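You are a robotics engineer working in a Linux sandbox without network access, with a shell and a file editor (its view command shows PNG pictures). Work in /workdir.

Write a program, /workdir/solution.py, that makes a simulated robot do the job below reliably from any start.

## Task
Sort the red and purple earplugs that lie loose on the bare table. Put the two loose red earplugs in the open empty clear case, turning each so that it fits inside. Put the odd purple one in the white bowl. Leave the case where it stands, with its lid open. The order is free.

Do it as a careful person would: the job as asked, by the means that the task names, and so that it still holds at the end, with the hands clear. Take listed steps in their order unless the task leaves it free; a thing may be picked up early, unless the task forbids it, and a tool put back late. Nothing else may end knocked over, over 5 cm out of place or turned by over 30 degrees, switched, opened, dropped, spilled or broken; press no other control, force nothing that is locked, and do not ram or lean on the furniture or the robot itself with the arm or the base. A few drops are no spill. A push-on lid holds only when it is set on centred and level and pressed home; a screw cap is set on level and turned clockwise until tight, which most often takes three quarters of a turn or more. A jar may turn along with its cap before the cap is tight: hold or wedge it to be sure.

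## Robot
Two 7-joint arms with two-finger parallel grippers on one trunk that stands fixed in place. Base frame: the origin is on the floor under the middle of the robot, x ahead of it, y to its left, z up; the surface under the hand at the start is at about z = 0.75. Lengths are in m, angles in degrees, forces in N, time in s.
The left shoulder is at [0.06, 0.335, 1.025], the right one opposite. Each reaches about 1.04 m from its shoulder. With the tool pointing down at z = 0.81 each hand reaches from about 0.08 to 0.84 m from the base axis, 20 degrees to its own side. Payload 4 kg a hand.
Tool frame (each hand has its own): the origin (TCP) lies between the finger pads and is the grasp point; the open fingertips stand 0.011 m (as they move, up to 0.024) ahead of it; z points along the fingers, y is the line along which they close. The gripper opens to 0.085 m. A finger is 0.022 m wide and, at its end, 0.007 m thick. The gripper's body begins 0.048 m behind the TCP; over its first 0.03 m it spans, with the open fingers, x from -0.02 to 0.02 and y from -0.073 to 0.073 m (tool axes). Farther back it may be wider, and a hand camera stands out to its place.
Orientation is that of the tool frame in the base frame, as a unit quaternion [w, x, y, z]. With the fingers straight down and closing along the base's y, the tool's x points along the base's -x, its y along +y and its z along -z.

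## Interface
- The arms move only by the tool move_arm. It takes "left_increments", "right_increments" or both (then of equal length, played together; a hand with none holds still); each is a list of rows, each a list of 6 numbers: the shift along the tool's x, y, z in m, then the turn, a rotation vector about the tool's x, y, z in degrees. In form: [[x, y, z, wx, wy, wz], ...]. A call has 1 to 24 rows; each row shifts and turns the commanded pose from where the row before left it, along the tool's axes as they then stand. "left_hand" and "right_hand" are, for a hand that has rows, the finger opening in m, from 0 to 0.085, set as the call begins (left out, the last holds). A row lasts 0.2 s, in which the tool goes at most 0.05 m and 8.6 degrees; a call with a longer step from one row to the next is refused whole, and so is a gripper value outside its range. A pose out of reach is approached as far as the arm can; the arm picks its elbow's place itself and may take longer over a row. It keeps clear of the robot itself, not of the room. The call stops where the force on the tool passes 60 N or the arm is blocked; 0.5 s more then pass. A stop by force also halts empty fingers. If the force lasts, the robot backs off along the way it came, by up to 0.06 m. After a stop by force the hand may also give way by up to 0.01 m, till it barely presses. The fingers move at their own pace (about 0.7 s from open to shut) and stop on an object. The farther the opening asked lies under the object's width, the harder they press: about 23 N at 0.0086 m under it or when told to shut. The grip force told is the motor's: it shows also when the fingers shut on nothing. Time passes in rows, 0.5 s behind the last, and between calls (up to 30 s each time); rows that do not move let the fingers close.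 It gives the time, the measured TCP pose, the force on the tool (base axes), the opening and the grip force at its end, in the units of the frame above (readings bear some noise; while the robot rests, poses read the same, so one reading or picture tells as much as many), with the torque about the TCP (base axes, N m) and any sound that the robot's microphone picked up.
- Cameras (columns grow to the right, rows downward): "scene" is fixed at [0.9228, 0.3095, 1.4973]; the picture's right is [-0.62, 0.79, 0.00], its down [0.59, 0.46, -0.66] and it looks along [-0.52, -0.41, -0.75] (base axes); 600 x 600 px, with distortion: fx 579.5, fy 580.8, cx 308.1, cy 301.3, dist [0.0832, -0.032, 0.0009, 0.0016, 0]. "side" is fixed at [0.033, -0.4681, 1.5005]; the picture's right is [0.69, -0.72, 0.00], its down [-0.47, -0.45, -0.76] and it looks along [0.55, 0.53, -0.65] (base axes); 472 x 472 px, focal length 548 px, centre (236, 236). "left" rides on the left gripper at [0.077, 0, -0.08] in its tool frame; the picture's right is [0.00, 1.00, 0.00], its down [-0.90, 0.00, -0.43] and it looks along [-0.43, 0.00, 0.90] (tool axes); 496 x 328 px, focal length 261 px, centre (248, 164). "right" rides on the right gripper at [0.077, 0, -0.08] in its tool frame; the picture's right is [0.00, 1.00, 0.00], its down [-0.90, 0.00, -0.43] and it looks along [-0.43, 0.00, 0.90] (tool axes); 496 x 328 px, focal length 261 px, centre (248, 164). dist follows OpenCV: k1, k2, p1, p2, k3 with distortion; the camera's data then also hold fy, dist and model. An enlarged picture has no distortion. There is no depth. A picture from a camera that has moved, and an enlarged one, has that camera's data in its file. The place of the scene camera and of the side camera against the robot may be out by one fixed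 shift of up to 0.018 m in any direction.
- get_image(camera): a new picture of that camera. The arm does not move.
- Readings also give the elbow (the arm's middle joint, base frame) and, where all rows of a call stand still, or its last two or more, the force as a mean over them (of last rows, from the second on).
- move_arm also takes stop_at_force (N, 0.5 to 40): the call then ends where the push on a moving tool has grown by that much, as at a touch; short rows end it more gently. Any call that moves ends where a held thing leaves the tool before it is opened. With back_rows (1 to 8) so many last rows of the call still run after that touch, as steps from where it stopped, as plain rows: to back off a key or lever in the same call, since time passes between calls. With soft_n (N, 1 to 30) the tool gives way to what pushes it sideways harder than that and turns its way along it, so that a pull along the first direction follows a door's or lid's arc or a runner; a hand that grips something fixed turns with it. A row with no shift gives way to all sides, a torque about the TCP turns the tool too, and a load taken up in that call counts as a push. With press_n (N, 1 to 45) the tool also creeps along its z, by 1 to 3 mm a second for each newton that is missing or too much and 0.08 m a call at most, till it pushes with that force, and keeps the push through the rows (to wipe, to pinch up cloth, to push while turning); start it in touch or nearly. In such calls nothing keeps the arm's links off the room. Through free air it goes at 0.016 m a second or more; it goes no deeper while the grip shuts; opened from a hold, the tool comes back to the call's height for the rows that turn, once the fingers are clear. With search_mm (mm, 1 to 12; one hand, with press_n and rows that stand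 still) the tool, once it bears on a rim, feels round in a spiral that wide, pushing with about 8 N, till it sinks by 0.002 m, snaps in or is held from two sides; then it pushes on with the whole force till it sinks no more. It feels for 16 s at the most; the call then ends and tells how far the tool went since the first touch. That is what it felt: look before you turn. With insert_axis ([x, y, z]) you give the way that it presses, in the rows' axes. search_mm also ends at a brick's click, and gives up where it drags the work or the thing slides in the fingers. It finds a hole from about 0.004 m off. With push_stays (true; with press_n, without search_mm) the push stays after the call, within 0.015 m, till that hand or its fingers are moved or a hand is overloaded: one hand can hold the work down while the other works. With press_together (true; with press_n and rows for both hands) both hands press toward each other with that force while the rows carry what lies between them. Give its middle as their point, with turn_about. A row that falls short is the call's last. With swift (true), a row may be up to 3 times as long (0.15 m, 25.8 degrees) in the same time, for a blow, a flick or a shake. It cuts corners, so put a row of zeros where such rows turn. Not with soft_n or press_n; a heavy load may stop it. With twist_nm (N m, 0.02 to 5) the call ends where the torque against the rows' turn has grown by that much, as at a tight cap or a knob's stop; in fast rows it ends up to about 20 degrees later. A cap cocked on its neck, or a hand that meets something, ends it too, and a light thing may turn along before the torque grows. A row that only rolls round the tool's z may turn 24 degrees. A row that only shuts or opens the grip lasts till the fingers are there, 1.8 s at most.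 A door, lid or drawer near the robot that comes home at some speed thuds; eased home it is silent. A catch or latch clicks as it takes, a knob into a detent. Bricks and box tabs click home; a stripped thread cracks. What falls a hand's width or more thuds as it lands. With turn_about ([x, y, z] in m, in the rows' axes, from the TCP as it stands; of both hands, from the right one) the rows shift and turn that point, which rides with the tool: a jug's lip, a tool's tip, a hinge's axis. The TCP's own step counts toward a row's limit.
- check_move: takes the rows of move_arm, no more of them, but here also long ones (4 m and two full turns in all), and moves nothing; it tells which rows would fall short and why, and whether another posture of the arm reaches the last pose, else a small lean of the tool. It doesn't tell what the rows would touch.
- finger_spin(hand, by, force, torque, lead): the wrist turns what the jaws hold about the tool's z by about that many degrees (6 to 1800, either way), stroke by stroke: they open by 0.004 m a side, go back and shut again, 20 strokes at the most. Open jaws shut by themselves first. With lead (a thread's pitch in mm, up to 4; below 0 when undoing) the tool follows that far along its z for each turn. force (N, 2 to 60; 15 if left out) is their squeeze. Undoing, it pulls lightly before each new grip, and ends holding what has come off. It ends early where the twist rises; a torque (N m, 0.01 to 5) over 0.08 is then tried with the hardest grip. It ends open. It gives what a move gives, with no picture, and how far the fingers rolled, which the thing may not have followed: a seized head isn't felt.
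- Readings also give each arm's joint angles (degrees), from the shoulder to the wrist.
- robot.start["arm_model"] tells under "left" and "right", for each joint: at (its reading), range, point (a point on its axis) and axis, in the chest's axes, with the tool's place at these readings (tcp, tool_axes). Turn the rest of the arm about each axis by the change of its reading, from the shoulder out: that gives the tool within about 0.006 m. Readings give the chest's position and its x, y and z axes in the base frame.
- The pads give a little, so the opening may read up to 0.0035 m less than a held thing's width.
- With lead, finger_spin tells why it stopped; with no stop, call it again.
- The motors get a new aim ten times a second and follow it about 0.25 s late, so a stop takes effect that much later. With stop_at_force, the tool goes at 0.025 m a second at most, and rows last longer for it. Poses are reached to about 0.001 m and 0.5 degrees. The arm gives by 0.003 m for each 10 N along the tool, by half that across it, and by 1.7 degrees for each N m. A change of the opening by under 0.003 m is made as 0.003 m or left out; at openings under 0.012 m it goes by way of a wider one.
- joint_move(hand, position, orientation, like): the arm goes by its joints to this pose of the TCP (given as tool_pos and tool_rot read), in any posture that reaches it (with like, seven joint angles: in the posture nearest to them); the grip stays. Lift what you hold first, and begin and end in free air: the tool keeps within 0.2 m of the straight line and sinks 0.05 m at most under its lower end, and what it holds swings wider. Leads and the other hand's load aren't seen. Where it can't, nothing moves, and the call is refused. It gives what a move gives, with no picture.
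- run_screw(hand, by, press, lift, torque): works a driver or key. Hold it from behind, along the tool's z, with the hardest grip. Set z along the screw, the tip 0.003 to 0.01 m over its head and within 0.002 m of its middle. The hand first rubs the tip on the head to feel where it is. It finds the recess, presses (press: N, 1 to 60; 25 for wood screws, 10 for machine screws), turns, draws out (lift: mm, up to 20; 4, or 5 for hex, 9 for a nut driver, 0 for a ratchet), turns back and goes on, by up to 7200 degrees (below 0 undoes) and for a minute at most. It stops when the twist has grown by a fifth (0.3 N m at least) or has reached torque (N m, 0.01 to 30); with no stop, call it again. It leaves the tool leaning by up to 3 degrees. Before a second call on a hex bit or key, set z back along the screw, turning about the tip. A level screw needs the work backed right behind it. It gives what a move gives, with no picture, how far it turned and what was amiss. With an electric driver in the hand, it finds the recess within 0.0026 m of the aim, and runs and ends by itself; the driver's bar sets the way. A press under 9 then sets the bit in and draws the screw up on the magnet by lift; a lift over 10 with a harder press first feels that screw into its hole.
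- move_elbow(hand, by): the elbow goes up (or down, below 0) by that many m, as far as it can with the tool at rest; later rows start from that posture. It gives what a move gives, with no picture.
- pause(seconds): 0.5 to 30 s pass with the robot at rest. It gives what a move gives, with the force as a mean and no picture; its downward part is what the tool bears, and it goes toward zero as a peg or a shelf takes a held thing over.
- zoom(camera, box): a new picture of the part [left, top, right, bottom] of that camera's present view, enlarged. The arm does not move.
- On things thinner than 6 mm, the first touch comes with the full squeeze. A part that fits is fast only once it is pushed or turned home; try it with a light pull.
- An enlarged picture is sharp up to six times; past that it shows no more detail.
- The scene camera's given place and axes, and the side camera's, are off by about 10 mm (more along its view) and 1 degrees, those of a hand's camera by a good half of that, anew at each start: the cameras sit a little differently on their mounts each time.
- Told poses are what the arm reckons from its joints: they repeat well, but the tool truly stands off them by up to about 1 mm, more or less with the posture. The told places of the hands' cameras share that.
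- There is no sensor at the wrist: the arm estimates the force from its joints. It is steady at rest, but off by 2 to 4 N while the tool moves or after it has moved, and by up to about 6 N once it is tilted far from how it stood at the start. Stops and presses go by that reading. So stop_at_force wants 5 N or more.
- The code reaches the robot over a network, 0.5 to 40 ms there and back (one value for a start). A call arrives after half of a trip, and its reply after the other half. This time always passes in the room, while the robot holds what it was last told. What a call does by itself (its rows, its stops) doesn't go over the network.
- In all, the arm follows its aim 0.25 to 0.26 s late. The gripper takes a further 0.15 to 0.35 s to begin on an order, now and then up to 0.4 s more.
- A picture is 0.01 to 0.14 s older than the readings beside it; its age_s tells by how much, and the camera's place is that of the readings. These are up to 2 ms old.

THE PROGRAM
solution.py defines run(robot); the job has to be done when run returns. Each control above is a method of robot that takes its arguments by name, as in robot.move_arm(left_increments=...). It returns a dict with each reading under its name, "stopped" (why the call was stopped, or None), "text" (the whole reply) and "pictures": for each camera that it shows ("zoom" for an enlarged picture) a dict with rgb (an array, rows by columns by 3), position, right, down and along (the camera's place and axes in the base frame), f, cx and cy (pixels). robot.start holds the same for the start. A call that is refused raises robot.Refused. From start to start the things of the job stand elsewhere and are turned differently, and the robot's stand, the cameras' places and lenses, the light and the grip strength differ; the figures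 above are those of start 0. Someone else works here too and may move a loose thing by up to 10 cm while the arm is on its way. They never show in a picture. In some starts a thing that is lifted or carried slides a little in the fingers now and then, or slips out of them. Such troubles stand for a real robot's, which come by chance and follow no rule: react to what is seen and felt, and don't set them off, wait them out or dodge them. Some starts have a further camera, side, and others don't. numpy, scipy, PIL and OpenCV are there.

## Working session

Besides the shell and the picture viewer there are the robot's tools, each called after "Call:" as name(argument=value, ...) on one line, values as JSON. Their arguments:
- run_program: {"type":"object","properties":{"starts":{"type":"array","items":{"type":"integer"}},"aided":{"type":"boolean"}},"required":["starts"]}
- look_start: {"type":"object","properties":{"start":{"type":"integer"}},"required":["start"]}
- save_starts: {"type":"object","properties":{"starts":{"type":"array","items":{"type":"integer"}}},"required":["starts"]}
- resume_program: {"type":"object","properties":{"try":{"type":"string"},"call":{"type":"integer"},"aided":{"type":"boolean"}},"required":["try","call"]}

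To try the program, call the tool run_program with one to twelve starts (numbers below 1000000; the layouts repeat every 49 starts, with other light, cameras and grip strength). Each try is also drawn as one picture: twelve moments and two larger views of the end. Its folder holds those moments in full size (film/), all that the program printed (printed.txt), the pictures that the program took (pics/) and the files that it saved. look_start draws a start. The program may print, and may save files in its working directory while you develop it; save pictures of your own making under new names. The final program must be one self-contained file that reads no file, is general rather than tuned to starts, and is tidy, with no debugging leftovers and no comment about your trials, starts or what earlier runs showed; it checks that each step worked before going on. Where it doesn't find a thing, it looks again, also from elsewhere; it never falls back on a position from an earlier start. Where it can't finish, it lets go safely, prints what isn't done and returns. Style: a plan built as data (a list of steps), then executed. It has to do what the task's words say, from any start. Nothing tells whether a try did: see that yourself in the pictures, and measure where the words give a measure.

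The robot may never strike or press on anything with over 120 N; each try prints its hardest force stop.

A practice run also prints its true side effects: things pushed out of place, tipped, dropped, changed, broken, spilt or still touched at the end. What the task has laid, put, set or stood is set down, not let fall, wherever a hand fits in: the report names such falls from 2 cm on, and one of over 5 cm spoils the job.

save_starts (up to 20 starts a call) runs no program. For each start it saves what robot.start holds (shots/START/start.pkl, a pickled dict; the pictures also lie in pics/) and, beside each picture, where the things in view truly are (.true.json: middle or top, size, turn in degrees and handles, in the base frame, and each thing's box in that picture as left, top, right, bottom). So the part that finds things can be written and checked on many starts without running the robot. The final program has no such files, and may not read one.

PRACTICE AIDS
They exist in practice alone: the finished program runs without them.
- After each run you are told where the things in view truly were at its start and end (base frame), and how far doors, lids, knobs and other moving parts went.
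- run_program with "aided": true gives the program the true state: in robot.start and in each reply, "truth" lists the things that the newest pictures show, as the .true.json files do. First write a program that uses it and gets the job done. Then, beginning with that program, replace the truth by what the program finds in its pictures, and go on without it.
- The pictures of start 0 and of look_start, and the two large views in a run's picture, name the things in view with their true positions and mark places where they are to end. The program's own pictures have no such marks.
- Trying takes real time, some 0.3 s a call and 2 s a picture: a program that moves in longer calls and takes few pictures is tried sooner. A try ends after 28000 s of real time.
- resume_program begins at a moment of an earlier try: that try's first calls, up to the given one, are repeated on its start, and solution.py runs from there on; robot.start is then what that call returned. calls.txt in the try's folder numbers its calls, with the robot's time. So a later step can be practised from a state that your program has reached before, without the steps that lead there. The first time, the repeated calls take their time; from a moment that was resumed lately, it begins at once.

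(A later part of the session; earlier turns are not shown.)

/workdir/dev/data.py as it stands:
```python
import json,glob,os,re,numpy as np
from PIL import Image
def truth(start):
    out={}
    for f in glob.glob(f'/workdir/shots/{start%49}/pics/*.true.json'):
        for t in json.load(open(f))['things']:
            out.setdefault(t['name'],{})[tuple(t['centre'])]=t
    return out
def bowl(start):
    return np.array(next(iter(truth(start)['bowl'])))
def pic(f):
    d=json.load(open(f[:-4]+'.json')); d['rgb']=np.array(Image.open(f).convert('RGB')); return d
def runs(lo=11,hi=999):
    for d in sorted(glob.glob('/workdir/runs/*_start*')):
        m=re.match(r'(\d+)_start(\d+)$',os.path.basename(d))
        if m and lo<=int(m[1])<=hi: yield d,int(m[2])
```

```bash
cd /workdir; cat -n dev/p3_job.py | sed -n 1,330p
```

```text
     1	
     2	
     3	# ---------------------------------------------------------------- planning grips, releases and pushes
     4	
     5	MAX_YAW = 105.0
     6	GRIP_PLAY = (0.011, 0.0045)  # by which the fingers open wider than the plug: as a rule, and in a tight place
     7	RELEASE_PLAY = 0.008
     8	CLEARANCE = 0.0017
     9	SLOT_OFFSET = 0.0075
    10	
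    11	
    12	def finger_points(narrow, wide, backs=(0.0, 0.006, 0.012)):
    13	    """Points on the fingers' ends as they go from one opening to another, in tool axes from the fingertips."""
    14	    across = np.linspace(narrow / 2, wide / 2 + FINGER_THICKNESS, 5)
    15	    return np.array([[x, side * y, -back] for x in np.linspace(-FINGER_WIDTH / 2, FINGER_WIDTH / 2, 9)
    16	                     for side, y, back in product((-1, 1), across, backs)])
    17	
    18	
    19	def gripper_points(opening):
    20	    """Points on the outside of the whole gripper and its camera, in tool axes from the fingertips."""
    21	    half = opening / 2
    22	    fingers = ((0.011, half + 0.007, 0.005), (0.011, half + 0.015, 0.018), (0.013, half + 0.015, 0.035))
    23	    body = ((0.018, half + 0.03, 0.046), (0.02, 0.063, 0.085), (0.06, 0.025, 0.09))  # (x, y, way back)
    24	    return np.array([[i * x, j * y, -back] for x, y, back in fingers + body for i, j in product((-1, 0, 1), (-1, 1))]
    25	                    + [[i * x, 0.0, -back] for x, _, back in body for i in (-1, 1)]
    26	                    + [[0.095, y, -0.095] for y in (-0.025, 0.025)])
    27	
    28	
    29	def foremost(points, direction):
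    30	    """The middle of those points that lie farthest in the direction."""
    31	    reach = points @ direction
    32	    return points[reach > reach.max() - 0.001].mean(axis=0)
    33	
    34	
    35	@dataclass
    36	class Ground:
    37	    """What lies under the fingers: a floor, perhaps with the case and other plugs on it."""
    38	    floor: float
    39	    case: Case = None
    40	    plugs: tuple = ()
    41	
    42	    def height(self, points):
    43	        things = [thing for thing in (self.case, *self.plugs) if thing is not None]
    44	        return np.max([np.full(len(points), self.floor)] + [thing.top(points, 0.0012) for thing in things], axis=0)
    45	
    46	    def lowest(self, pose, local):
    47	        """The pose moved up or down till these points of the tool just clear the ground."""
    48	        points = pose.world(local)
    49	        return pose.shifted([0.0, 0.0, (self.height(points) + CLEARANCE - points[:, 2]).max()])
    50	
    51	
    52	@dataclass
    53	class Grip:
    54	    pose: Pose
    55	    width: float  # of the plug, along the line in which the fingers close
    56	    opening: float
    57	    held: Plug  # in tool axes from the fingertips
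    58	    square: bool  # whether the plug will lie neatly along the pads
    59	    cost: float
    60	
    61	
    62	def seen_free(views, points):
    63	    """Whether some picture shows bare table right behind each point."""
    64	    return np.any([view.sample(view.wood, points) > 0.5 for view in views], axis=0)
    65	
    66	
    67	def touch_risk(view, points):
    68	    """Cost of having points of the tool over bulky things, which are as high as a tray and may be as high as a bowl."""
    69	    heights = points[view.sample(view.bulky, points) > 0.3, 2]
    70	    sure = np.clip((TRAY_RIM + 0.004 - heights) / 0.003, 0.0, 1.0).sum()
    71	    return 15.0 * np.tanh(sure) + 0.3 * np.clip((BOWL_RIM + 0.004 - heights) / 0.02, 0.0, 1.0).sum()
    72	
    73	
    74	def grip_choices():
    75	    """(cost, yaw from the plug's axis, pitch, roll, play) of the ways to take a plug, the plainest first."""
    76	    skews = [(skew, (skew / 10) ** 2) for skew in range(-21, 22, 7)]
    77	    skews += [(skew, 12 + abs(skew - 90) / 6) for skew in range(36, 145, 9)]
    78	    return sorted((cost + abs(pitch) / 10 + (roll / 4) ** 2 + 1.5 * tight, skew + side, pitch, roll, play)
    79	                  for (skew, cost), side, pitch, roll, (tight, play)
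    80	                  in product(skews, (0, 180), range(-42, 43, 3), range(-9, 10, 3), enumerate(GRIP_PLAY)))
    81	
    82	
    83	def plan_grip(hand, plug, ground, overview, misses=()):
    84	    """The best grip on the plug for this hand, or None; grips like the poses that missed are a last resort."""
    85	    best, points = None, plug.points()
    86	    for base_cost, twist, pitch, roll, play in grip_choices():
    87	        if best and best.cost <= base_cost:
    88	            break
    89	        aim = Pose.tilted(plug.yaw + twist, pitch, roll).shifted(plug.centre)
    90	        if abs(aim.yaw) > MAX_YAW or not hand.reaches(aim):
    91	            continue
    92	        base_cost += 20 * sum(gap(miss.tip, aim.tip) < 0.012 and abs(wrap(miss.yaw - aim.yaw, 180)) < 25
    93	                              for miss in misses)
    94	        square = abs(wrap(twist, 180)) < 25
    95	        width = np.ptp(points @ aim.axes[:, 1])
    96	        fingers = finger_points(SQUEEZE, width + play)
    97	        for slide in (0.0, -0.004, 0.004, -0.008, 0.008):
    98	            pose = ground.lowest(aim.shifted(at_height(slide * heading(aim.yaw), 0.0)), fingers)
    99	            x, _, z = pose.local(plug.spine()).T
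   100	            cover = np.clip(-z / 0.0035, 0.0, 1.0) * np.clip((FINGER_WIDTH / 2 - np.abs(x)) / 0.002, 0.0, 1.0)
   101	            hold = cover.mean() if square else cover.min()
   102	            if hold < 0.15 or not hand.reaches(pose):
   103	                continue
   104	            risk = touch_risk(overview, pose.world(gripper_points(width + play)))
   105	            cost = base_cost + abs(aim.yaw) / 90 + 5 * (1 - hold) + 100 * abs(slide) + risk
   106	            if best is None or cost < best.cost:
   107	                axis = plug.axis @ pose.axes * [1, not square, 1]
   108	                held = Plug(plug.colour, pose.local(plug.centre) * [1, 0, 1], bearing(axis), elevation(axis))
   109	                best = Grip(pose, 2 * PLUG_RADIUS if square else width, width + play, held, square, cost)
   110	    return best
   111	
   112	
   113	def plan_release(hand, grip, places, ground, max_tilt=90, max_lean=45):
   114	    """The best pose that has the held plug just over one of the (point, yaw, cost) places, or None."""
   115	    held, choices = grip.held, []
   116	    for (point, yaw, extra), side, pitch, roll in product(places, (0, 180), range(-39, 40, 3), range(-21, 22, 3)):
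   117	        if abs(wrap(yaw + side + held.yaw)) < MAX_YAW and np.hypot(pitch, roll) < max_lean:
   118	            pose = Pose.tilted(yaw + side + held.yaw, pitch, roll)
   119	            axis = pose.axes @ held.axis
   120	            if abs(elevation(axis)) <= max_tilt:
   121	                cost = extra + abs(pitch) / 15 + abs(roll) / 8 + abs(elevation(axis)) / 6 + abs(pose.yaw) / 180
   122	                choices.append((cost, point, pose.yaw + wrap(yaw - bearing(axis), 180), pitch, roll))
   123	    fingers = finger_points(SQUEEZE, grip.width - 0.002 + RELEASE_PLAY)
   124	    for _, point, *angles in sorted(choices, key=lambda choice: choice[0]):
   125	        pose = Pose.tilted(*angles)
   126	        pose = ground.lowest(pose.shifted(point - pose.axes @ held.centre), fingers)
   127	        pose = pose.shifted([0.0, 0.0, max(0.0, ground.floor + CLEARANCE - pose.world(held.points())[:, 2].min())])
   128	        if hand.reaches(pose):
   129	            return pose
   130	    return None
   131	
   132	
   133	def plan_push(hand, spot, shift, ground):
   134	    """The pose that has the leading edge of the shut fingers at the spot, as low as a level push by shift allows."""
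   135	    fingers, ends = finger_points(0.0, 0.0), finger_points(0.0, 0.0, backs=[0.0])
   136	    lead = shift / max(np.linalg.norm(shift), 1e-6) - [0.0, 0.0, 1.0]
   137	    choices = []
   138	    for side, pitch, roll in product((0, 90, 180, 270), range(-36, 37, 4), range(-28, 29, 4)):
   139	        pose = Pose.tilted(ground.case.yaw + side, pitch, roll)
   140	        edge = foremost(pose.world(ends), lead)
   141	        pose = pose.shifted(spot - edge)
   142	        pose = ground.lowest(pose, np.vstack([fingers + share * shift @ pose.axes for share in (0.0, 0.5, 1.0)]))
   143	        if abs(pose.yaw) < MAX_YAW and hand.reaches(pose):
   144	            choices.append((1000 * (pose.tip + edge)[2] + np.hypot(pitch, roll) / 10 + abs(pose.yaw) / 90, pose))
   145	    if not choices:
   146	        raise Setback(f"the {hand.name} hand cannot reach into the case")
   147	    return min(choices, key=lambda choice: choice[0])[1]
   148	
   149	
   150	def free_slots(case, packed):
   151	    """(point, yaw, cost) of the places in the case where the next plug fits best."""
   152	    if not packed:
   153	        return [(case.centre + at_height(side * SLOT_OFFSET * heading(case.yaw + twist + 90), 0.0),
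   154	                 case.yaw + twist, twist / 90) for twist in (0, 90) for side in (-1, 1)]
   155	    outline = np.array([[x, y, 0.0] for x in (-0.0116, 0.0116) for y in (-PLUG_RADIUS, PLUG_RADIUS)])
   156	    neighbour = packed[0].spine()[:, :2]
   157	    slots = []
   158	    for twist, along, aside in product(range(-20, 21, 4), np.arange(-3, 4) / 1000, np.arange(-20, 21) / 2000):
   159	        yaw = packed[0].yaw + twist
   160	        point = case.centre + turn(yaw) @ [along, aside, 0.0]
   161	        spine = point[:2] + np.linspace(-0.009, 0.009, 7)[:, None] * heading(yaw)
   162	        between = np.linalg.norm(spine[:, None] - neighbour, axis=2).min() - 2 * PLUG_RADIUS
   163	        to_wall = case.room(point + outline @ turn(yaw).T).min()
   164	        slots.append((min(between, to_wall) + 0.1 * (between + to_wall) - 0.02 * abs(along), point, yaw))
   165	    _, point, yaw = max(slots, key=lambda slot: slot[0])
   166	    debug("slot", 1000 * _, 1000 * case.local(point)[:2], wrap(yaw - case.yaw, 180))
   167	    return [(point, yaw, 0.0)]
   168	
   169	
   170	# ---------------------------------------------------------------- the job
   171	
   172	DEEDS = 24  # at most, for one step
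   173	PRESSES = 3  # at most, before a plug is taken off the case again
   174	OVERVIEW = (0.015, 0.0, 0.2)  # where a thing lies from the fingertips, for a wide look
   175	CLOSE_UP = (0.015, 0.0, 0.06)  # and for a close one
   176	CLOSE_YAWS = ((-45, 45), (-20, 65), (-65, 20))  # after each setback the next pair is taken
   177	SWEEP = ((0.52, 0.0), (0.74, 0.0), (0.74, 0.28), (0.52, 0.28), (0.52, -0.25), (0.74, -0.25),
   178	         (0.88, -0.12), (0.88, 0.15), (0.40, 0.15), (0.40, -0.15), (0.62, 0.45))
   179	LOOKING_OPENING = 0.022
   180	CARRY_HEIGHT = TABLE + 0.05
   181	OVER_BOWL = BOWL_RIM + 0.01
   182	PRESS_LEVEL = PACKED_TOP + 0.0003
   183	STANDOFF = 0.002  # between the fingers and a plug, before a push
   184	HANDOVER = np.array([0.54, 0.0])  # in easy reach of both hands
   185	KEEP_AWAY = 0.16  # from the case and the bowl, when a plug is laid on the table
   186	CASE_SURE = 0.05  # score in a close picture
   187	CASE_HINT = 0.012  # and in a wide one
   188	BOWL_SURE = 0.5  # share of the rim
   189	BOWL_HINT = 0.15
   190	
   191	
   192	@dataclass
   193	class Step:
   194	    goal: str
   195	    colour: str
   196	    home: str
   197	    count: int  # of plugs in this colour that lie in the home after the step
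   198	
   199	
   200	PLAN = [
   201	    Step("the purple earplug in the white bowl", "purple", "bowl", 1),
   202	    Step("the first red earplug in the case", "red", "case", 1),
   203	    Step("the second red earplug in the case", "red", "case", 2),
   204	    Step("the purple earplug still in the white bowl", "purple", "bowl", 1),
   205	]
   206	
   207	
   208	class Job:
   209	    """What is known of the table, and the deeds that the steps are made of."""
   210	
   211	    def __init__(self, robot):
   212	        self.robot = robot
   213	        self.hands = [Hand(robot, "left"), Hand(robot, "right")]
   214	        self.overviews = []
   215	        self.leads = {"red": [], "purple": [], "case": [], "bowl": []}  # where to look first
   216	        self.case = self.bowl = None
   217	        self.inspector = {}  # the hand that last looked into each home
   218	        self.checked = set()  # homes that have been looked into since anything happened to them
   219	        self.at_home = {"case": [], "bowl": []}  # plugs last seen lying in their home
   220	        self.astray = []  # red plugs on or against the case
   221	        self.slots = []
   222	        self.carrier = self.grip = None
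   223	        self.misses = []  # poses in which a grip failed
   224	        self.setbacks = self.presses = 0
   225	
   226	    # -- finding things
   227	
   228	    def take(self, hand):
   229	        for other in self.hands:
   230	            if other is not hand:
   231	                other.withdraw()
   232	        return hand
   233	
   234	    def handiest(self, point):
   235	        return self.take(min(self.hands, key=lambda hand: gap(hand.shoulder, point) + 0.12 * hand.parked))
   236	
   237	    def overview(self, hand, point):
   238	        hand.travel(hand.aimed_at(at_height(point, TABLE), OVERVIEW), tolerance=0.01)
   239	        self.overviews.append(hand.look())
   240	        return self.overviews[-1]
   241	
   242	    def loose_plugs(self, view, colour):
   243	        return [plug for plug, _ in find_plugs(view, colour) if plug.doubt < 2
   244	                and all(gap(plug.centre, packed.centre) > 0.02 for packed in self.at_home["case"])]
   245	
   246	    def survey(self, kinds):
   247	        """Note where the fixed cameras show these kinds of things."""
   248	        for hand in self.hands:
   249	            hand.withdraw()
   250	        views = [View(self.robot.get_image(camera=camera)["pictures"][camera])
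   251	                 for camera in ("scene", "side") if camera in self.robot.start["pictures"]]
   252	        for kind in kinds:
   253	            self.leads[kind] = []
   254	            for view in views:
   255	                if kind == "case":
   256	                    places = [case.centre for case in find_cases(view, *WORK_AREA)[:6]]
   257	                elif kind == "bowl":
   258	                    places = [find_bowl(view, *WORK_AREA)[0]]
   259	                else:
   260	                    places = [plug.centre for plug in sorted(self.loose_plugs(view, kind), key=lambda p: p.doubt)]
   261	                for place in places:
   262	                    if all(gap(place, lead) > 0.05 for lead in self.leads[kind]):
   263	                        self.leads[kind].append(place)
   264	        debug("leads", self.leads)
   265	
   266	    def places_to_look(self, kind):
   267	        """Where the thing was last seen, then where the fixed cameras see it, then all over the table."""
   268	        yield from list(self.leads[kind])
   269	        self.survey([kind])
   270	        yield from list(self.leads[kind])
   271	        yield from (at_height(place, TABLE) for place in SWEEP)
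   272	
   273	    def remember(self, kind, place):
   274	        self.leads[kind] = [place] + [lead for lead in self.leads[kind] if gap(lead, place) > 0.03]
   275	
   276	    def forget(self, kind, place):
   277	        self.leads[kind] = [lead for lead in self.leads[kind] if gap(lead, place) > 0.03]
   278	
   279	    def find_plug(self, colour):
   280	        for lead in self.places_to_look(colour):
   281	            plugs = self.loose_plugs(self.overview(self.handiest(lead), lead), colour)
   282	            self.forget(colour, lead)
   283	            if plugs:
   284	                plugs.sort(key=lambda plug: plug.doubt + 5 * gap(plug.centre, lead), reverse=True)
   285	                for plug in plugs:
   286	                    self.remember(colour, plug.centre)
   287	                debug("found", plugs)
   288	                return plugs[-1]
   289	        raise Setback(f"no loose {colour} earplug is to be seen")
   290	
   291	    def close_looks(self, hand, point, radius):
   292	        views = []
   293	        for yaw in CLOSE_YAWS[self.setbacks % len(CLOSE_YAWS)]:
   294	            hand.travel(hand.aimed_at(point, CLOSE_UP, yaw))
   295	            views.append(hand.zoom(point, radius))
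   296	        return views
   297	
   298	    def inspect_bowl(self, hand):
   299	        """Locate the bowl and see whether the purple plug lies in it."""
   300	        for lead in self.places_to_look("bowl"):
   301	            view = self.overview(self.take(hand), lead)
   302	            centre, score = find_bowl(view, lead[:2] - 0.15, lead[:2] + 0.15)
   303	            if score > BOWL_HINT and gap(centre, lead) > 0.03:
   304	                view = self.overview(hand, centre)
   305	                centre, score = find_bowl(view, centre[:2] - 0.05, centre[:2] + 0.05)
   306	            debug("bowl", centre, score)
   307	            if score > BOWL_SURE:
   308	                self.bowl = centre
   309	                self.remember("bowl", centre)
   310	                self.at_home["bowl"] = [plug for plug, _ in find_plugs(view, "purple", BOWL_FLOOR + PLUG_RADIUS)
   311	                                        if gap(plug.centre, centre) < BOWL_RADIUS - 0.015
   312	                                        and plug.doubt < 2 and plug.bare < 0.3]
   313	                debug("in bowl", self.at_home["bowl"], [q.bare for q in self.at_home["bowl"]])
   314	                return
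   315	        raise Setback("the white bowl is not to be seen")
   316	
   317	    def case_near(self, hand, point):
   318	        """The case, if two close pictures show it at the point, and those pictures lined up on its rim."""
   319	        views = self.close_looks(hand, at_height(point, CASE_RIM), 0.05)
   320	        guesses = [case for view in views for case in find_cases(view, point[:2] - 0.02, point[:2] + 0.02, 3)]
   321	        if not guesses:
   322	            return None
   323	        pairs = [[fit_case(view, guess, 1.0) for view in views] for guess in guesses]
   324	        guess = max(pairs, key=lambda pair: pair[0].score + pair[1].score)[0]
   325	        a, b = fits = [fit_case(view, guess) for view in views]
   326	        debug("case", a, b, sorted({round(p[0].score + p[1].score, 2) for p in pairs})[-4:])
   327	        if min(a.score, b.score) < CASE_SURE or gap(a.centre, b.centre) > 0.003:
   328	            return None
   329	        case = Case((a.centre + b.centre) / 2, (a.yaw + b.yaw) / 2, min(a.score, b.score))
   330	        return case, [view.placed(case.world(fit.local(view.position)), view.axes @ turn(fit.yaw - case.yaw))
```

```bash
cd /workdir; cat -n dev/p3_job.py | sed -n 331,630p
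```

```text
   331	                      for view, fit in zip(views, fits)]
   332	
   333	    def inspect_case(self, hand):
   334	        """Locate the case and see which red plugs lie in it or have caught on it."""
   335	        found = self.case and self.case_near(self.take(hand), self.case.centre)
   336	        places = self.places_to_look("case")
   337	        while not found:
   338	            lead = next(places, None)
   339	            if lead is None:
   340	                raise Setback("the open case is not to be seen")
   341	            guesses = find_cases(self.overview(self.take(hand), lead), lead[:2] - 0.15, lead[:2] + 0.15)
   342	            debug("case guesses", guesses[:3])
   343	            if guesses and guesses[0].score > CASE_HINT:
   344	                found = self.case_near(hand, guesses[0].centre)
   345	        self.case, views = found
   346	        self.remember("case", self.case.centre)
   347	        keep("case", views[0], self.case)
   348	        keep("case", views[1], self.case)
   349	        plugs = plugs_near(views, "red", at_height(self.case.centre, PACKED_LEVEL), 0.032)
   350	        tolerance = 0.0052 if self.presses else 0.004  # a press has just been down to the level of a flat plug
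   351	        self.at_home["case"] = [plug.lying_at(PACKED_LEVEL) for plug in plugs if self.case.holds(plug, tolerance)]
   352	        self.astray = [plug for plug in plugs if not self.case.holds(plug, tolerance)]
   353	        self.forget("red", self.case.centre)
   354	        if len(self.at_home["case"]) < 2:
   355	            self.slots = free_slots(self.case, self.at_home["case"])
   356	
   357	    def inspect(self, hand, home):
   358	        self.inspector[home] = hand
   359	        {"bowl": self.inspect_bowl, "case": self.inspect_case}[home](hand)
   360	        self.checked.add(home)
   361	
   362	    # -- handling a plug
   363	
   364	    def release_for(self, hand, grip, home):
   365	        """The pose in which to let the held plug go in its home, or None if it cannot go there as it is held."""
   366	        if not self.leads[home]:
   367	            return None
   368	        place = self.leads[home][0]
   369	        if home == "bowl":
   370	            yaw = bearing(place - hand.shoulder) - grip.held.yaw
   371	            return plan_release(hand, grip, [(place, yaw, 0.0)], Ground(BOWL_FLOOR + 0.002), max_lean=28)
   372	        if not grip.square:
   373	            return None
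   374	        case = self.case or Case(place, 0.0)
   375	        slots = self.slots or free_slots(case, [])
   376	        return plan_release(hand, grip, slots, Ground(CASE_FLOOR, case, self.at_home["case"]), max_tilt=16)
   377	
   378	    def best_hand(self, plug, home):
   379	        """The hand that grips the plug best, and whether it can take it home without setting it down."""
   380	        choices = []
   381	        for hand in self.hands:
   382	            grip = plan_grip(hand, plug, Ground(TABLE), self.overviews[-1], self.misses)
   383	            release = grip and self.release_for(hand, grip, home)
   384	            cost = ((grip.cost if grip else 100 + gap(hand.shoulder, plug.centre))
   385	                    + (np.linalg.norm(release.lean) / 6 if release else 8)
   386	                    + (0.0 if hand.calibrated else 1.5 + 20 * plug.doubt) + 0.5 * hand.parked)
   387	            choices.append((cost, hand, release is not None))
   388	        _, hand, direct = min(choices, key=lambda choice: choice[0])
   389	        return self.take(hand), direct
   390	
   391	    def measure(self, hand, rough):
   392	        """The plug as close pictures show it, and the other plugs round it."""
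   393	        seen = [plug for plug, _ in find_plugs(self.overview(hand, rough.centre), rough.colour, rough.centre[2])]
   394	        rough = min((plug for plug in seen if plug.doubt < 2), key=lambda plug: gap(plug.centre, rough.centre),
   395	                    default=rough)
   396	        views = self.close_looks(hand, rough.centre, 0.04)
   397	        plugs = [plug.lying_at(PLUG_LEVEL) if plug.points()[:, 2].max() < PLUG_LEVEL + PLUG_RADIUS + 0.003 else plug
   398	                 for plug in plugs_near(views, rough.colour, rough.centre, 0.025)]
   399	        if not plugs:
   400	            raise Setback(f"the {rough.colour} earplug is no longer where it was")
   401	        plug, *others = sorted(plugs, key=lambda plug: gap(plug.centre, rough.centre))
   402	        strangers = [plug for plug, _ in find_plugs(views[0], "purple" if plug.colour == "red" else "red")]
   403	        return plug, others, strangers
   404	
   405	    def pick(self, hand, plug, others=(), strangers=()):
   406	        """Grip the measured plug and lift it."""
   407	        self.remember(plug.colour, plug.centre)
   408	        ground = Ground(max(TABLE, plug.points()[:, 2].min() - 0.001), self.case, (*others, *strangers))
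   409	        grip = plan_grip(hand, plug, ground, self.overviews[-1], self.misses)
   410	        debug("grip", grip, "plug", plug)
   411	        if grip is None:
   412	            raise Setback(f"the {hand.name} hand finds no grip on the {plug.colour} earplug")
   413	        hand.set_opening(grip.opening)
   414	        hand.travel(grip.pose.backed_up_to(max(CARRY_HEIGHT, grip.pose.tip[2] + 0.035)))
   415	        view = hand.zoom(plug.centre, 0.03)
   416	        patches = [pixels for seen, pixels in find_plugs(view, plug.colour, plug.centre[2])
   417	                   if gap(seen.centre, plug.centre) < 0.02]
   418	        now = patches and fit_plugs([(view, np.vstack(patches))], [plug, *others])[0][0]
   419	        if not now or gap(now.centre, plug.centre) > 0.004 or abs(wrap(now.yaw - plug.yaw, 180)) > 12:
   420	            raise Setback(f"the {plug.colour} earplug has moved")
   421	        debug("last look", 1000 * (now.centre - plug.centre))
   422	        if hand.ease_to(grip.pose.shifted(now.centre - plug.centre)) > 0.004:
   423	            self.misses.append(grip.pose)
   424	            raise Setback(f"the fingers met something beside the {plug.colour} earplug")
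   425	        debug("at grip", 1000 * (hand.pose.tip - grip.pose.tip), hand.reading["stopped"])
   426	        hand.close_on(grip.width)
   427	        if not hand.holding:
   428	            self.misses.append(grip.pose)
   429	            raise Setback(f"the fingers closed beside the {plug.colour} earplug")
   430	        self.carrier, self.grip = hand, grip
   431	        self.forget(plug.colour, plug.centre)
   432	        hand.move(hand.above(hand.pose, max(CARRY_HEIGHT, hand.pose.tip[2] + 0.015)), step=0.015)
   433	        keep("lifted", hand.zoom(hand.pose.tip, 0.025), hand.pose, grip.held)
   434	        self.check_grip()
   435	
   436	    def check_grip(self):
   437	        if not self.carrier.holding:
   438	            raise Setback(f"the {self.grip.held.colour} earplug has left the fingers")
   439	
   440	    def carry(self, goal):
   441	        """Take the held plug to the goal, low over the table."""
   442	        hand = self.carrier
   443	        way = np.linspace(hand.pose.tip, goal.tip, 30)
   444	        past_bowl = any(gap(point, bowl) < BOWL_RADIUS + 0.04 for point in way for bowl in self.leads["bowl"][:1])
   445	        hand.travel(goal, OVER_BOWL if past_bowl else CARRY_HEIGHT, step=0.025)
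   446	        self.check_grip()
   447	
   448	    def release(self, pose):
   449	        """Lower the held plug to the pose, let it go and lift the hand."""
   450	        hand, grip = self.carrier, self.grip
   451	        if hand.ease_to(pose) > 0.01:
   452	            raise Setback(f"the {grip.held.colour} earplug could not be lowered all the way")
   453	        debug("release", pose, 1000 * (hand.pose.tip - pose.tip), hand.opening, hand.reading["stopped"])
   454	        self.open_hand()
   455	
   456	    def open_hand(self):
   457	        hand, held = self.carrier, self.grip.held
   458	        self.remember(held.colour, at_height(hand.pose.world(held.centre), PLUG_LEVEL))
   459	        self.carrier = self.grip = None
   460	        hand.set_opening(hand.opening + RELEASE_PLAY)
   461	        hand.move(hand.above(hand.pose, max(TRAVEL_HEIGHT, hand.pose.tip[2])), step=0.012)
   462	
   463	    def set_down(self, near):
   464	        """Lay the held plug on a free part of the table, close to this place."""
   465	        spots = table_grid((0.44, -0.25), (0.70, 0.25), 0.01, TABLE).reshape(-1, 3)
   466	        surroundings = spots[:, None] + at_height(np.vstack([circle(r, 16) for r in (0.01, 0.025, 0.04, 0.055)]), 0.0)
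   467	        cost = 3 * (1 - seen_free(self.overviews[-8:], surroundings).mean(axis=1))
   468	        cost += np.linalg.norm(spots[:, :2] - near[:2], axis=1)
   469	        for lead in self.leads["case"][:1] + self.leads["bowl"][:1]:
   470	            cost += 8 * np.maximum(KEEP_AWAY - np.linalg.norm(spots[:, :2] - lead[:2], axis=1), 0.0)
   471	        places = [(spots[cost.argmin()], yaw - self.grip.held.yaw, 0.0) for yaw in (-30, 0, 30)]
   472	        pose = plan_release(self.carrier, self.grip, places, Ground(TABLE))
   473	        if pose is None:
   474	            raise Setback("there is no place in reach to lay the earplug down")
   475	        self.carry(pose.raised_to(CARRY_HEIGHT))
   476	        self.release(pose)
   477	
   478	    def put_in_bowl(self, pose):
   479	        self.carry(pose.raised_to(OVER_BOWL))
   480	        centre, score = find_bowl(self.carrier.look(), self.bowl[:2] - 0.05, self.bowl[:2] + 0.05)
   481	        debug("bowl again", 1000 * (centre - self.bowl), score)
   482	        if score < BOWL_SURE or gap(centre, self.bowl) > 0.01:
   483	            raise Setback("the bowl has moved")
   484	        self.release(pose)
   485	
   486	    def put_in_case(self, pose):
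   487	        hand = self.carrier
   488	        self.carry(pose.backed_up_to(CARRY_HEIGHT).shifted(-0.02 * pose.axes[:, 0] * [1, 1, 0]))
   489	        case = fit_case(hand.zoom(self.case.centre, 0.05), self.case)
   490	        debug("case again", 1000 * (case.centre - self.case.centre), case.yaw - self.case.yaw, case.score)
   491	        if case.score < 0.6 * self.case.score or gap(case.centre, self.case.centre) > 0.003:
   492	            raise Setback("the case has moved")
   493	        keep("carried", hand.zoom(hand.pose.tip, 0.025), hand.pose, self.grip.held)
   494	        correction = case.centre - self.case.centre
   495	        hand.move(pose.shifted(correction + [0.0, 0.0, 0.014]), step=0.015)
   496	        self.check_grip()
   497	        keep("held", hand.zoom(hand.pose.tip, 0.025), hand.pose, self.grip.held)
   498	        self.presses = 0
   499	        self.release(pose.shifted(correction))
   500	
   501	    def bring_home(self, home):
   502	        """Put the held plug in its home or, if it cannot go there as it is held, where it can be taken better."""
   503	        pose = self.release_for(self.carrier, self.grip, home) if home in self.checked else None
   504	        if pose is None:
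   505	            self.set_down(HANDOVER)
   506	            return
   507	        self.checked.discard(home)
   508	        {"bowl": self.put_in_bowl, "case": self.put_in_case}[home](pose)
   509	
   510	    def push(self, hand, spot, shift):
   511	        """Lower the shut fingers at the spot, at most to the top of a flat-lying plug, and move them by the shift."""
   512	        self.checked.discard("case")
   513	        pose = plan_push(hand, spot, shift, Ground(PRESS_LEVEL - CLEARANCE, self.case))
   514	        hand.set_opening(0.0)
   515	        hand.travel(pose.shifted([0.0, 0.0, 0.015]), CARRY_HEIGHT, tolerance=0.0015)
   516	        short = hand.ease_to(pose)
   517	        if shift.any() and short < 0.004:
   518	            hand.ease_to(hand.pose.shifted(shift))
   519	        debug("push", pose, 1000 * shift, 1000 * short, hand.reading["stopped"])
   520	        hand.move(hand.above(hand.pose, CARRY_HEIGHT), step=0.012)
   521	
   522	    def press_home(self, hand, plug):
   523	        """Push a plug that has caught on the case's wall inward, then press it down."""
   524	        self.presses += 1
   525	        points = plug.points()
   526	        room = self.case.room(points)
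   527	        way = self.case.inward(points[room.argmin()])
   528	        moved = np.zeros(3)
   529	        if room.min() < 0.002:
   530	            moved = way * (0.0035 - room.min())
   531	            self.push(hand, foremost(points, -way) - STANDOFF * way, moved + STANDOFF * way)
   532	        self.push(hand, (points[points[:, 2].argmax()] + plug.centre) / 2 + moved, np.zeros(3))
   533	
   534	    def tidy_case(self, hand):
   535	        """Get a plug that is astray at the case to lie right or, where pressing is of no use, take it off again."""
   536	        plug, *others = sorted(self.astray, key=lambda plug: -plug.centre[2]) + self.at_home["case"]
   537	        sunk = self.case.room(plug.centre[None])[0] > 0 and plug.centre[2] < CASE_RIM + PLUG_RADIUS - 0.0005
   538	        if sunk and self.presses < PRESSES:
   539	            self.press_home(hand, plug)
   540	        else:
   541	            self.presses = 0
   542	            self.pick(hand, plug, others)
   543	            self.checked.discard("case")
   544	            self.set_down(self.case.centre)
   545	
   546	    def let_go(self):
   547	        """Free the hand after a setback: lay the plug on a free spot or, failing that, right under the hand."""
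   548	        hand = self.carrier
   549	        if hand is None:
   550	            return
   551	        with suppress(Setback):
   552	            hand.play(hand.REST)
   553	            if hand.holding:
   554	                self.set_down(hand.pose.tip)
   555	        with suppress(Setback):
   556	            if self.carrier and hand.holding:
   557	                hand.ease_to(Ground(TABLE, self.case).lowest(hand.pose, finger_points(SQUEEZE, self.grip.opening)))
   558	            if self.carrier:
   559	                self.open_hand()
   560	
   561	    # -- carrying out the plan
   562	
   563	    def is_done(self, step):
   564	        return step.home in self.checked and len(self.at_home[step.home]) >= step.count
   565	
   566	    def fetch(self, step):
   567	        rough = self.find_plug(step.colour)
   568	        hand, direct = self.best_hand(rough, step.home)
   569	        if not hand.calibrated:
   570	            hand.calibrate(rough)
   571	        if step.home not in self.checked and (direct or not self.leads[step.home]):
   572	            self.inspect(hand, step.home)
   573	        hand.set_opening(LOOKING_OPENING)
   574	        self.pick(hand, *self.measure(self.take(hand), rough))
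   575	        self.bring_home(step.home)
   576	
   577	    def advance(self, step):
   578	        """Do the deed that comes next on the way to the step's goal."""
   579	        if step.home in self.inspector and step.home not in self.checked:
   580	            self.inspect(self.inspector[step.home], step.home)
   581	        elif step.home == "case" and self.astray:
   582	            self.tidy_case(self.take(self.inspector["case"]))
   583	        else:
   584	            self.fetch(step)
   585	
   586	    def carry_out(self, step):
   587	        self.checked.intersection_update([step.home])
   588	        for _ in range(DEEDS):
   589	            if self.is_done(step):
   590	                break
   591	            try:
   592	                self.advance(step)
   593	            except (Setback, ValueError, cv2.error) as setback:  # the latter two: a picture with nothing to fit
   594	                print(f"{step.goal}: {setback}")
   595	                self.setbacks += 1
   596	                self.checked.discard(step.home)
   597	                self.let_go()
   598	        return self.is_done(step)
   599	
   600	    def begin(self):
   601	        for hand in self.hands:
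   602	            with suppress(Setback):
   603	                hand.go_to_park()
   604	                hand.set_opening(LOOKING_OPENING)
   605	        with suppress(Setback):
   606	            self.survey(self.leads)
   607	
   608	    def finish(self):
   609	        self.let_go()
   610	        for hand in self.hands * 2:
   611	            with suppress(Setback):
   612	                hand.withdraw()
   613	
   614	
   615	def run(robot):
   616	    job = Job(robot)
   617	    job.begin()
   618	    done = []
   619	    try:
   620	        for step in PLAN:
   621	            if job.carry_out(step):
   622	                done.append(step)
   623	    finally:
   624	        job.finish()
   625	        for step in PLAN:
   626	            print(f"{'done' if step in done else 'NOT DONE'}: {step.goal}")
```

```bash
cd /workdir; cat dev/t28.py; ls runs | tail -40; ls runs/022_start5022 runs/022_start5022/pics | head -80; cat runs/022_start5022/log.txt | cut -c1-220 | head -80
```

```text
import sys,pickle; sys.path.insert(0,'/workdir/dev')
from data import *
import lib as L, cv2
from multiprocessing import Pool
cv2.setNumThreads(1)
def med(v,m): return [float(np.median(c[m])) for c in v.chroma] if m.sum()>20 else [np.nan]*2
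def one(a):
    dd,s=a; out=[]
    for cam in ('left','right','scene','side'):
        fs=sorted(glob.glob(dd+f'/pics/*_{cam}.png'))
        if len(fs)<2: continue
        r={k:[] for k in ('wood','finger','red','purple','bowl')}
        v0=L.View(pic(fs[0])); red,blue=v0.chroma
        o={'wood0':med(v0,(blue<-.3)&(v0.smooth[...,1]>15))}
        m=np.zeros(red.shape,bool); m[235:]=True
        o['finger0']=med(v0,m&(blue>-.15)&(v0.smooth[...,1]>10)&(v0.smooth[...,1]<70))
        for f in fs[1:7]:
            v=L.View(pic(f)); red,blue=v.chroma
            if v.position[2]<1.0: continue
            r['wood'].append(med(v,(blue<-.3)&(v.smooth[...,1]>15)))
            m=np.zeros(red.shape,bool); m[200:,170:326]=True
            r['finger'].append(med(v,m&(blue>-.15)&(v.smooth[...,1]>10)))
            for c in ('red','purple'):
                for p,px in L.find_plugs(v,c):
                    if p.doubt<1 and p.bare>.5:
                        m=np.zeros(red.shape,np.uint8); m[px[:,1],px[:,0]]=1
                        m=cv2.erode(m,np.ones((5,5) if cam in('left','right') else (3,3),np.uint8))>0
                        r[c].append(med(v,m))
            P=L.at_height(bowl(s)[:2]+L.circle(0.035,40),L.BOWL_RIM)
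            if v.sees(P).all() and (cam in('scene','side') or v.project(P)[:,1].max()<185): r['bowl'].append([float(np.median(v.sample(c,P))) for c in v.chroma])
        o.update({k:np.nanmedian(x,axis=0) if len(x) else [np.nan]*2 for k,x in r.items()}); o['id']=(s,cam); out.append(o)
    return out
if __name__=='__main__':
    import warnings; warnings.simplefilter('ignore')
    rs=list({s:(d,s) for d,s in runs(11)}.values())
    with Pool(2) as p: res=sum(p.map(one,rs,1),[])
    pickle.dump(res,open('/workdir/dev/t28.pkl','wb'))
    for cams in (('left','right'),('scene',),('side',)):
        R=[o for o in res if o['id'][1] in cams]; A={k:np.array([o[k] for o in R],float) for k in R[0] if k!='id'}
        print(cams,len(R))
        for k,x in A.items():
            print('  %-8s n=%3d'%(k,np.isfinite(x[:,0]).sum()),'min',np.nanmin(x,0).round(2),'med',np.nanmedian(x,0).round(2),'max',np.nanmax(x,0).round(2),'sd',np.nanstd(x,0).round(3),' sd after',{j:np.nanstd(x-A[j],0).round(3).tolist() for j in ('wood0','wood','finger0','finger') if j!=k} if k in('red','purple','bowl') else '')
018_start211746
018_start245027
018_start38073
018_start416
018_start4915
018_start494956
018_start60495
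018_start735021
018_start980001
019_start30
019_start31
019_start32
019_start33
019_start34
019_start35
019_start36
019_start37
019_start38
020_start39
020_start40
020_start41
020_start42
020_start43
020_start44
020_start45
020_start46
020_start47
020_start48
022_start32
022_start41
022_start42
022_start4952
022_start5022
022_start5085
022_start5138
022_start5191
022_start5226
022_start5284
022_start5336
022_start5378
runs/022_start5022:
calls.txt
film
film.png
keep.pkl
log.txt
pics
printed.txt
solution.py

runs/022_start5022/pics:
000_left.json
000_left.png
000_right.json
000_right.png
000_scene.json
000_scene.png
000_side.json
000_side.png
007_scene.json
007_scene.png
008_side.json
008_side.png
011_left.json
011_left.png
013_zoom.json
013_zoom.png
015_zoom.json
015_zoom.png
018_zoom.json
018_zoom.png
020_zoom.json
020_zoom.png
023_zoom.json
023_zoom.png
025_zoom.json
025_zoom.png
028_zoom.json
028_zoom.png
030_left.json
030_left.png
034_left.json
034_left.png
036_zoom.json
036_zoom.png
039_zoom.json
039_zoom.png
043_zoom.json
043_zoom.png
049_zoom.json
049_zoom.png
052_left.json
052_left.png
059_left.json
059_left.png
064_right.json
064_right.png
068_scene.json
068_scene.png
069_side.json
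069_side.png
071_right.json
071_right.png
073_right.json
073_right.png
076_right.json
076_right.png
081_left.json
081_left.png
084_left.json
084_left.png
089_right.json
089_right.png
091_right.json
091_right.png
093_right.json
093_right.png
095_right.json
095_right.png
100_left.json
[6 t17 c8] leads {red: [[ 0.572 -0.159  0.755], [0.881 0.1   0.755]], purple: [[0.595 0.156 0.755]], case: [[0.672 0.06  0.761], [0.722 0.037 0.761]], bowl: [[ 0.474 -0.288  0.756]]}
[8 t26 c8] found [Plug(p [602.9 168.5 755.5] yaw 148 pitch 0 doubt 0.0)]
[22 t44 c9] calibration left [-9.03  2.21  3.75 -0.2   0.22 -0.28 -7.69 -1.55] [0.01 0.09 0.2  0.22 0.14 0.19 0.16]
[24 t48 c9] bowl [ 0.488 -0.266  0.756] 0.9921
[24 t48 c9] in bowl [] []
[31 t59 c10] plugs purple [1.17 1.17] misfit 0.1 [Plug(p [596.3 166.2 755.6] yaw -33 pitch -0 doubt 0.0)] top [-1.4]
[31 t59 c11] grip Grip(Pose([596.3 166.2 752.3] yaw -40 lean [-2.  2.]) open 0.023 held Plug(p [-0.2 -0.  -3.2] yaw 0 pitch -3 doubt 0.0) sq True cost 2.2) plug Plug(p [596.3 166.2 755.5] yaw -33 pitch 0 doubt 0.0)
[34 t65 c11] last look [ 0.047 -0.097  0.   ]
[36 t70 c11] at grip [ 0.335 -0.664 -0.237] None
[37 t72 c11] shut 0.007 0.0095 3.7
[41 t78 c11] bowl again [0. 0. 0.] 0.7809
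[43 t83 c11] release Pose([ 488.3 -266.4  764.3] yaw -54 lean [ 3. -5.]) [ 0.513 -0.369  0.28 ] 0.0095 None
[47 t89 c11] bowl [ 0.488 -0.266  0.756] 0.9563
[47 t89 c11] in bowl [] []
[55 t101 c11] leads {red: [[ 0.572 -0.159  0.755], [0.881 0.1   0.755]], purple: [[ 0.467 -0.29   0.755]], case: [[0.672 0.06  0.761], [0.722 0.037 0.761]], bowl: [[ 0.488 -0.266  0.756]]}
[89 t158 c12] PRINT the purple earplug in the white bowl: no loose purple earplug is to be seen
[91 t162 c12] bowl [ 0.488 -0.266  0.756] 0.9955
[91 t162 c12] in bowl [Plug(p [ 485.8 -261.8  762. ] yaw 126 pitch 0 doubt 2.0)] [0]
[95 t172 c12] found [Plug(r [ 580.6 -135.9  755.5] yaw 112 pitch 0 doubt 0.0)]
[99 t181 c14] case guesses [Case([672.2  74. ] yaw -3.8 s 0.050), Case([672.  74.] yaw -94.8 s 0.028), Case([671.9  74. ] yaw 85.2 s 0.026)]
[103 t188 c17] case Case([671.3  74.4] yaw -3.6 s 0.202) Case([671.3  74.5] yaw -4.4 s 0.206) [0.11, 0.2, 0.21, 0.34]
[110 t202 c18] plugs red [1.18 1.14] misfit 0.12 [Plug(r [ 579.6 -140.9  754.6] yaw -66 pitch 7 doubt 0.0)] top [-2.4]
[110 t202 c18] grip Grip(Pose([ 579.6 -140.9  751.7] yaw -66 lean [0. 0.]) open 0.022 held Plug(r [ 0.   0.  -3.8] yaw 0 pitch 0 doubt 0.0) sq True cost 0.9) plug Plug(r [ 579.6 -140.9  755.5] yaw -66 pitch 0 doubt 0.0)
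[114 t209 c18] last look [0.075 0.084 0.   ]
[116 t214 c18] at grip [ 0.092 -0.317  0.3  ] None
[117 t215 c18] shut 0.007 0.0091 5.1
[121 t220 c18] case again [ 0.106 -0.139  0.   ] 0.08512 0.1944
[126 t225 c19] release Pose([670.9  66.8 762.4] yaw -4 lean [0. 0.]) [ 0.128  0.012 -0.599] 0.0091 None
[132 t234 c22] case Case([671.   74.2] yaw -3.7 s 0.185) Case([671.3  74.4] yaw -4.3 s 0.192) [0.18, 0.19, 0.31, 0.32]
[132 t234 c23] plugs red [1.16 1.18] misfit 0.12 [Plug(r [669.1  67.3 758. ] yaw -1 pitch -1 doubt 0.0)] top [1.3]
[132 t234 c23] slot 3.155 [-0.33  6.49] 2.872
[134 t242 c23] found [Plug(r [877.9 118.  755.5] yaw 76 pitch 0 doubt 0.0)]
[141 t252 c26] plugs red [1.15 1.15] misfit 0.15 [Plug(r [878.  119.5 755.4] yaw 75 pitch -1 doubt 0.0)] top [-1.5]
[141 t252 c26] grip Grip(Pose([885.8 117.4 756.2] yaw -15 lean [23. -6.]) open 0.034 held Plug(r [-7.6  0.  -2.6] yaw -90 pitch 0 doubt 0.0) sq False cost 16.6) plug Plug(r [878.  119.5 755.5] yaw 75 pitch 0 doubt 0.0)
[144 t258 c26] last look [-0.015 -0.026  0.   ]
[146 t264 c26] at grip [ 0.304 -0.277  0.25 ] None
[147 t265 c26] shut 0.02 0.0213 3
[152 t275 c27] release Pose([537.6   0.  754.6] yaw 0 lean [0. 0.]) [ 0.763 -0.003 -0.261] 0.0213 None
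[156 t280 c27] found [Plug(r [532.7  -1.3 755.5] yaw 91 pitch 0 doubt 0.0)]
[163 t289 c28] plugs red [1.14 1.14] misfit 0.11 [Plug(r [532.5   0.5 756. ] yaw 90 pitch -1 doubt 0.0)] top [-0.8]
[163 t289 c28] grip Grip(Pose([532.5   0.5 751.7] yaw -90 lean [0. 0.]) open 0.022 held Plug(r [ 0.   0.  -3.8] yaw -180 pitch 0 doubt 0.0) sq True cost 1.2) plug Plug(r [532.5   0.5 755.5] yaw 90 pitch 0 doubt 0.0)
[167 t298 c28] last look [-0.071 -0.213  0.   ]
[169 t303 c28] at grip [ 0.679 -0.882  0.1  ] None
[170 t304 c28] shut 0.007 0.0091 5.7
[174 t310 c28] case again [0.319 0.041 0.   ] -0.415 0.1788
[179 t314 c28] release Pose([671.6  80.9 764.2] yaw -1 lean [0. 0.]) [-0.238  0.54   0.5  ] 0.0091 None
[185 t323 c30] case Case([671.3  74.4] yaw -3.8 s 0.173) Case([671.4  74.5] yaw -4.3 s 0.171) [0.09, 0.12, 0.17, 0.3]
[185 t323 c33] plugs red [2.28 2.35] misfit 0.11 [Plug(r [669.2  67.4 757.9] yaw -2 pitch -2 doubt 0.0), Plug(r [674.4  80.1 760.3] yaw -179 pitch -28 doubt 0.0)] top [1.4, 8.1]
[185 t323 c33] slot 3.162 [-0.28  6.49] 2.491
[191 t340 c33] push Pose([697.7  78.8 769.3] yaw -4 lean [36. -3.]) [-5.2   0.36  0.  ] 0.4941 None
[196 t349 c34] push Pose([675.1  80.4 762.8] yaw -4 lean [0. 0.]) [0. 0. 0.] 0.3177 None
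[201 t356 c38] case Case([670.7  74.4] yaw -3.4 s 0.163) Case([670.7  74.6] yaw -4.1 s 0.172) [0.09, 0.16, 0.17, 0.3]
[201 t356 c42] plugs red [2.35 2.37] misfit 0.12 [Plug(r [668.6  67.5 758.1] yaw -1 pitch -2 doubt 0.0), Plug(r [673.6  80.3 757.9] yaw 179 pitch -0 doubt 0.0)] top [1.4, 0.9]
[203 t367 c42] bowl [ 0.488 -0.266  0.756] 0.9897
[203 t367 c42] in bowl [Plug(p [ 485.5 -261.4  762. ] yaw 120 pitch 0 doubt 1.9)] [0]
[205 t373 c42] PRINT done: the purple earplug in the white bowl
[205 t373 c42] PRINT done: the first red earplug in the case
[205 t373 c42] PRINT done: the second red earplug in the case
[205 t373 c42] PRINT done: the purple earplug still in the white bowl
```

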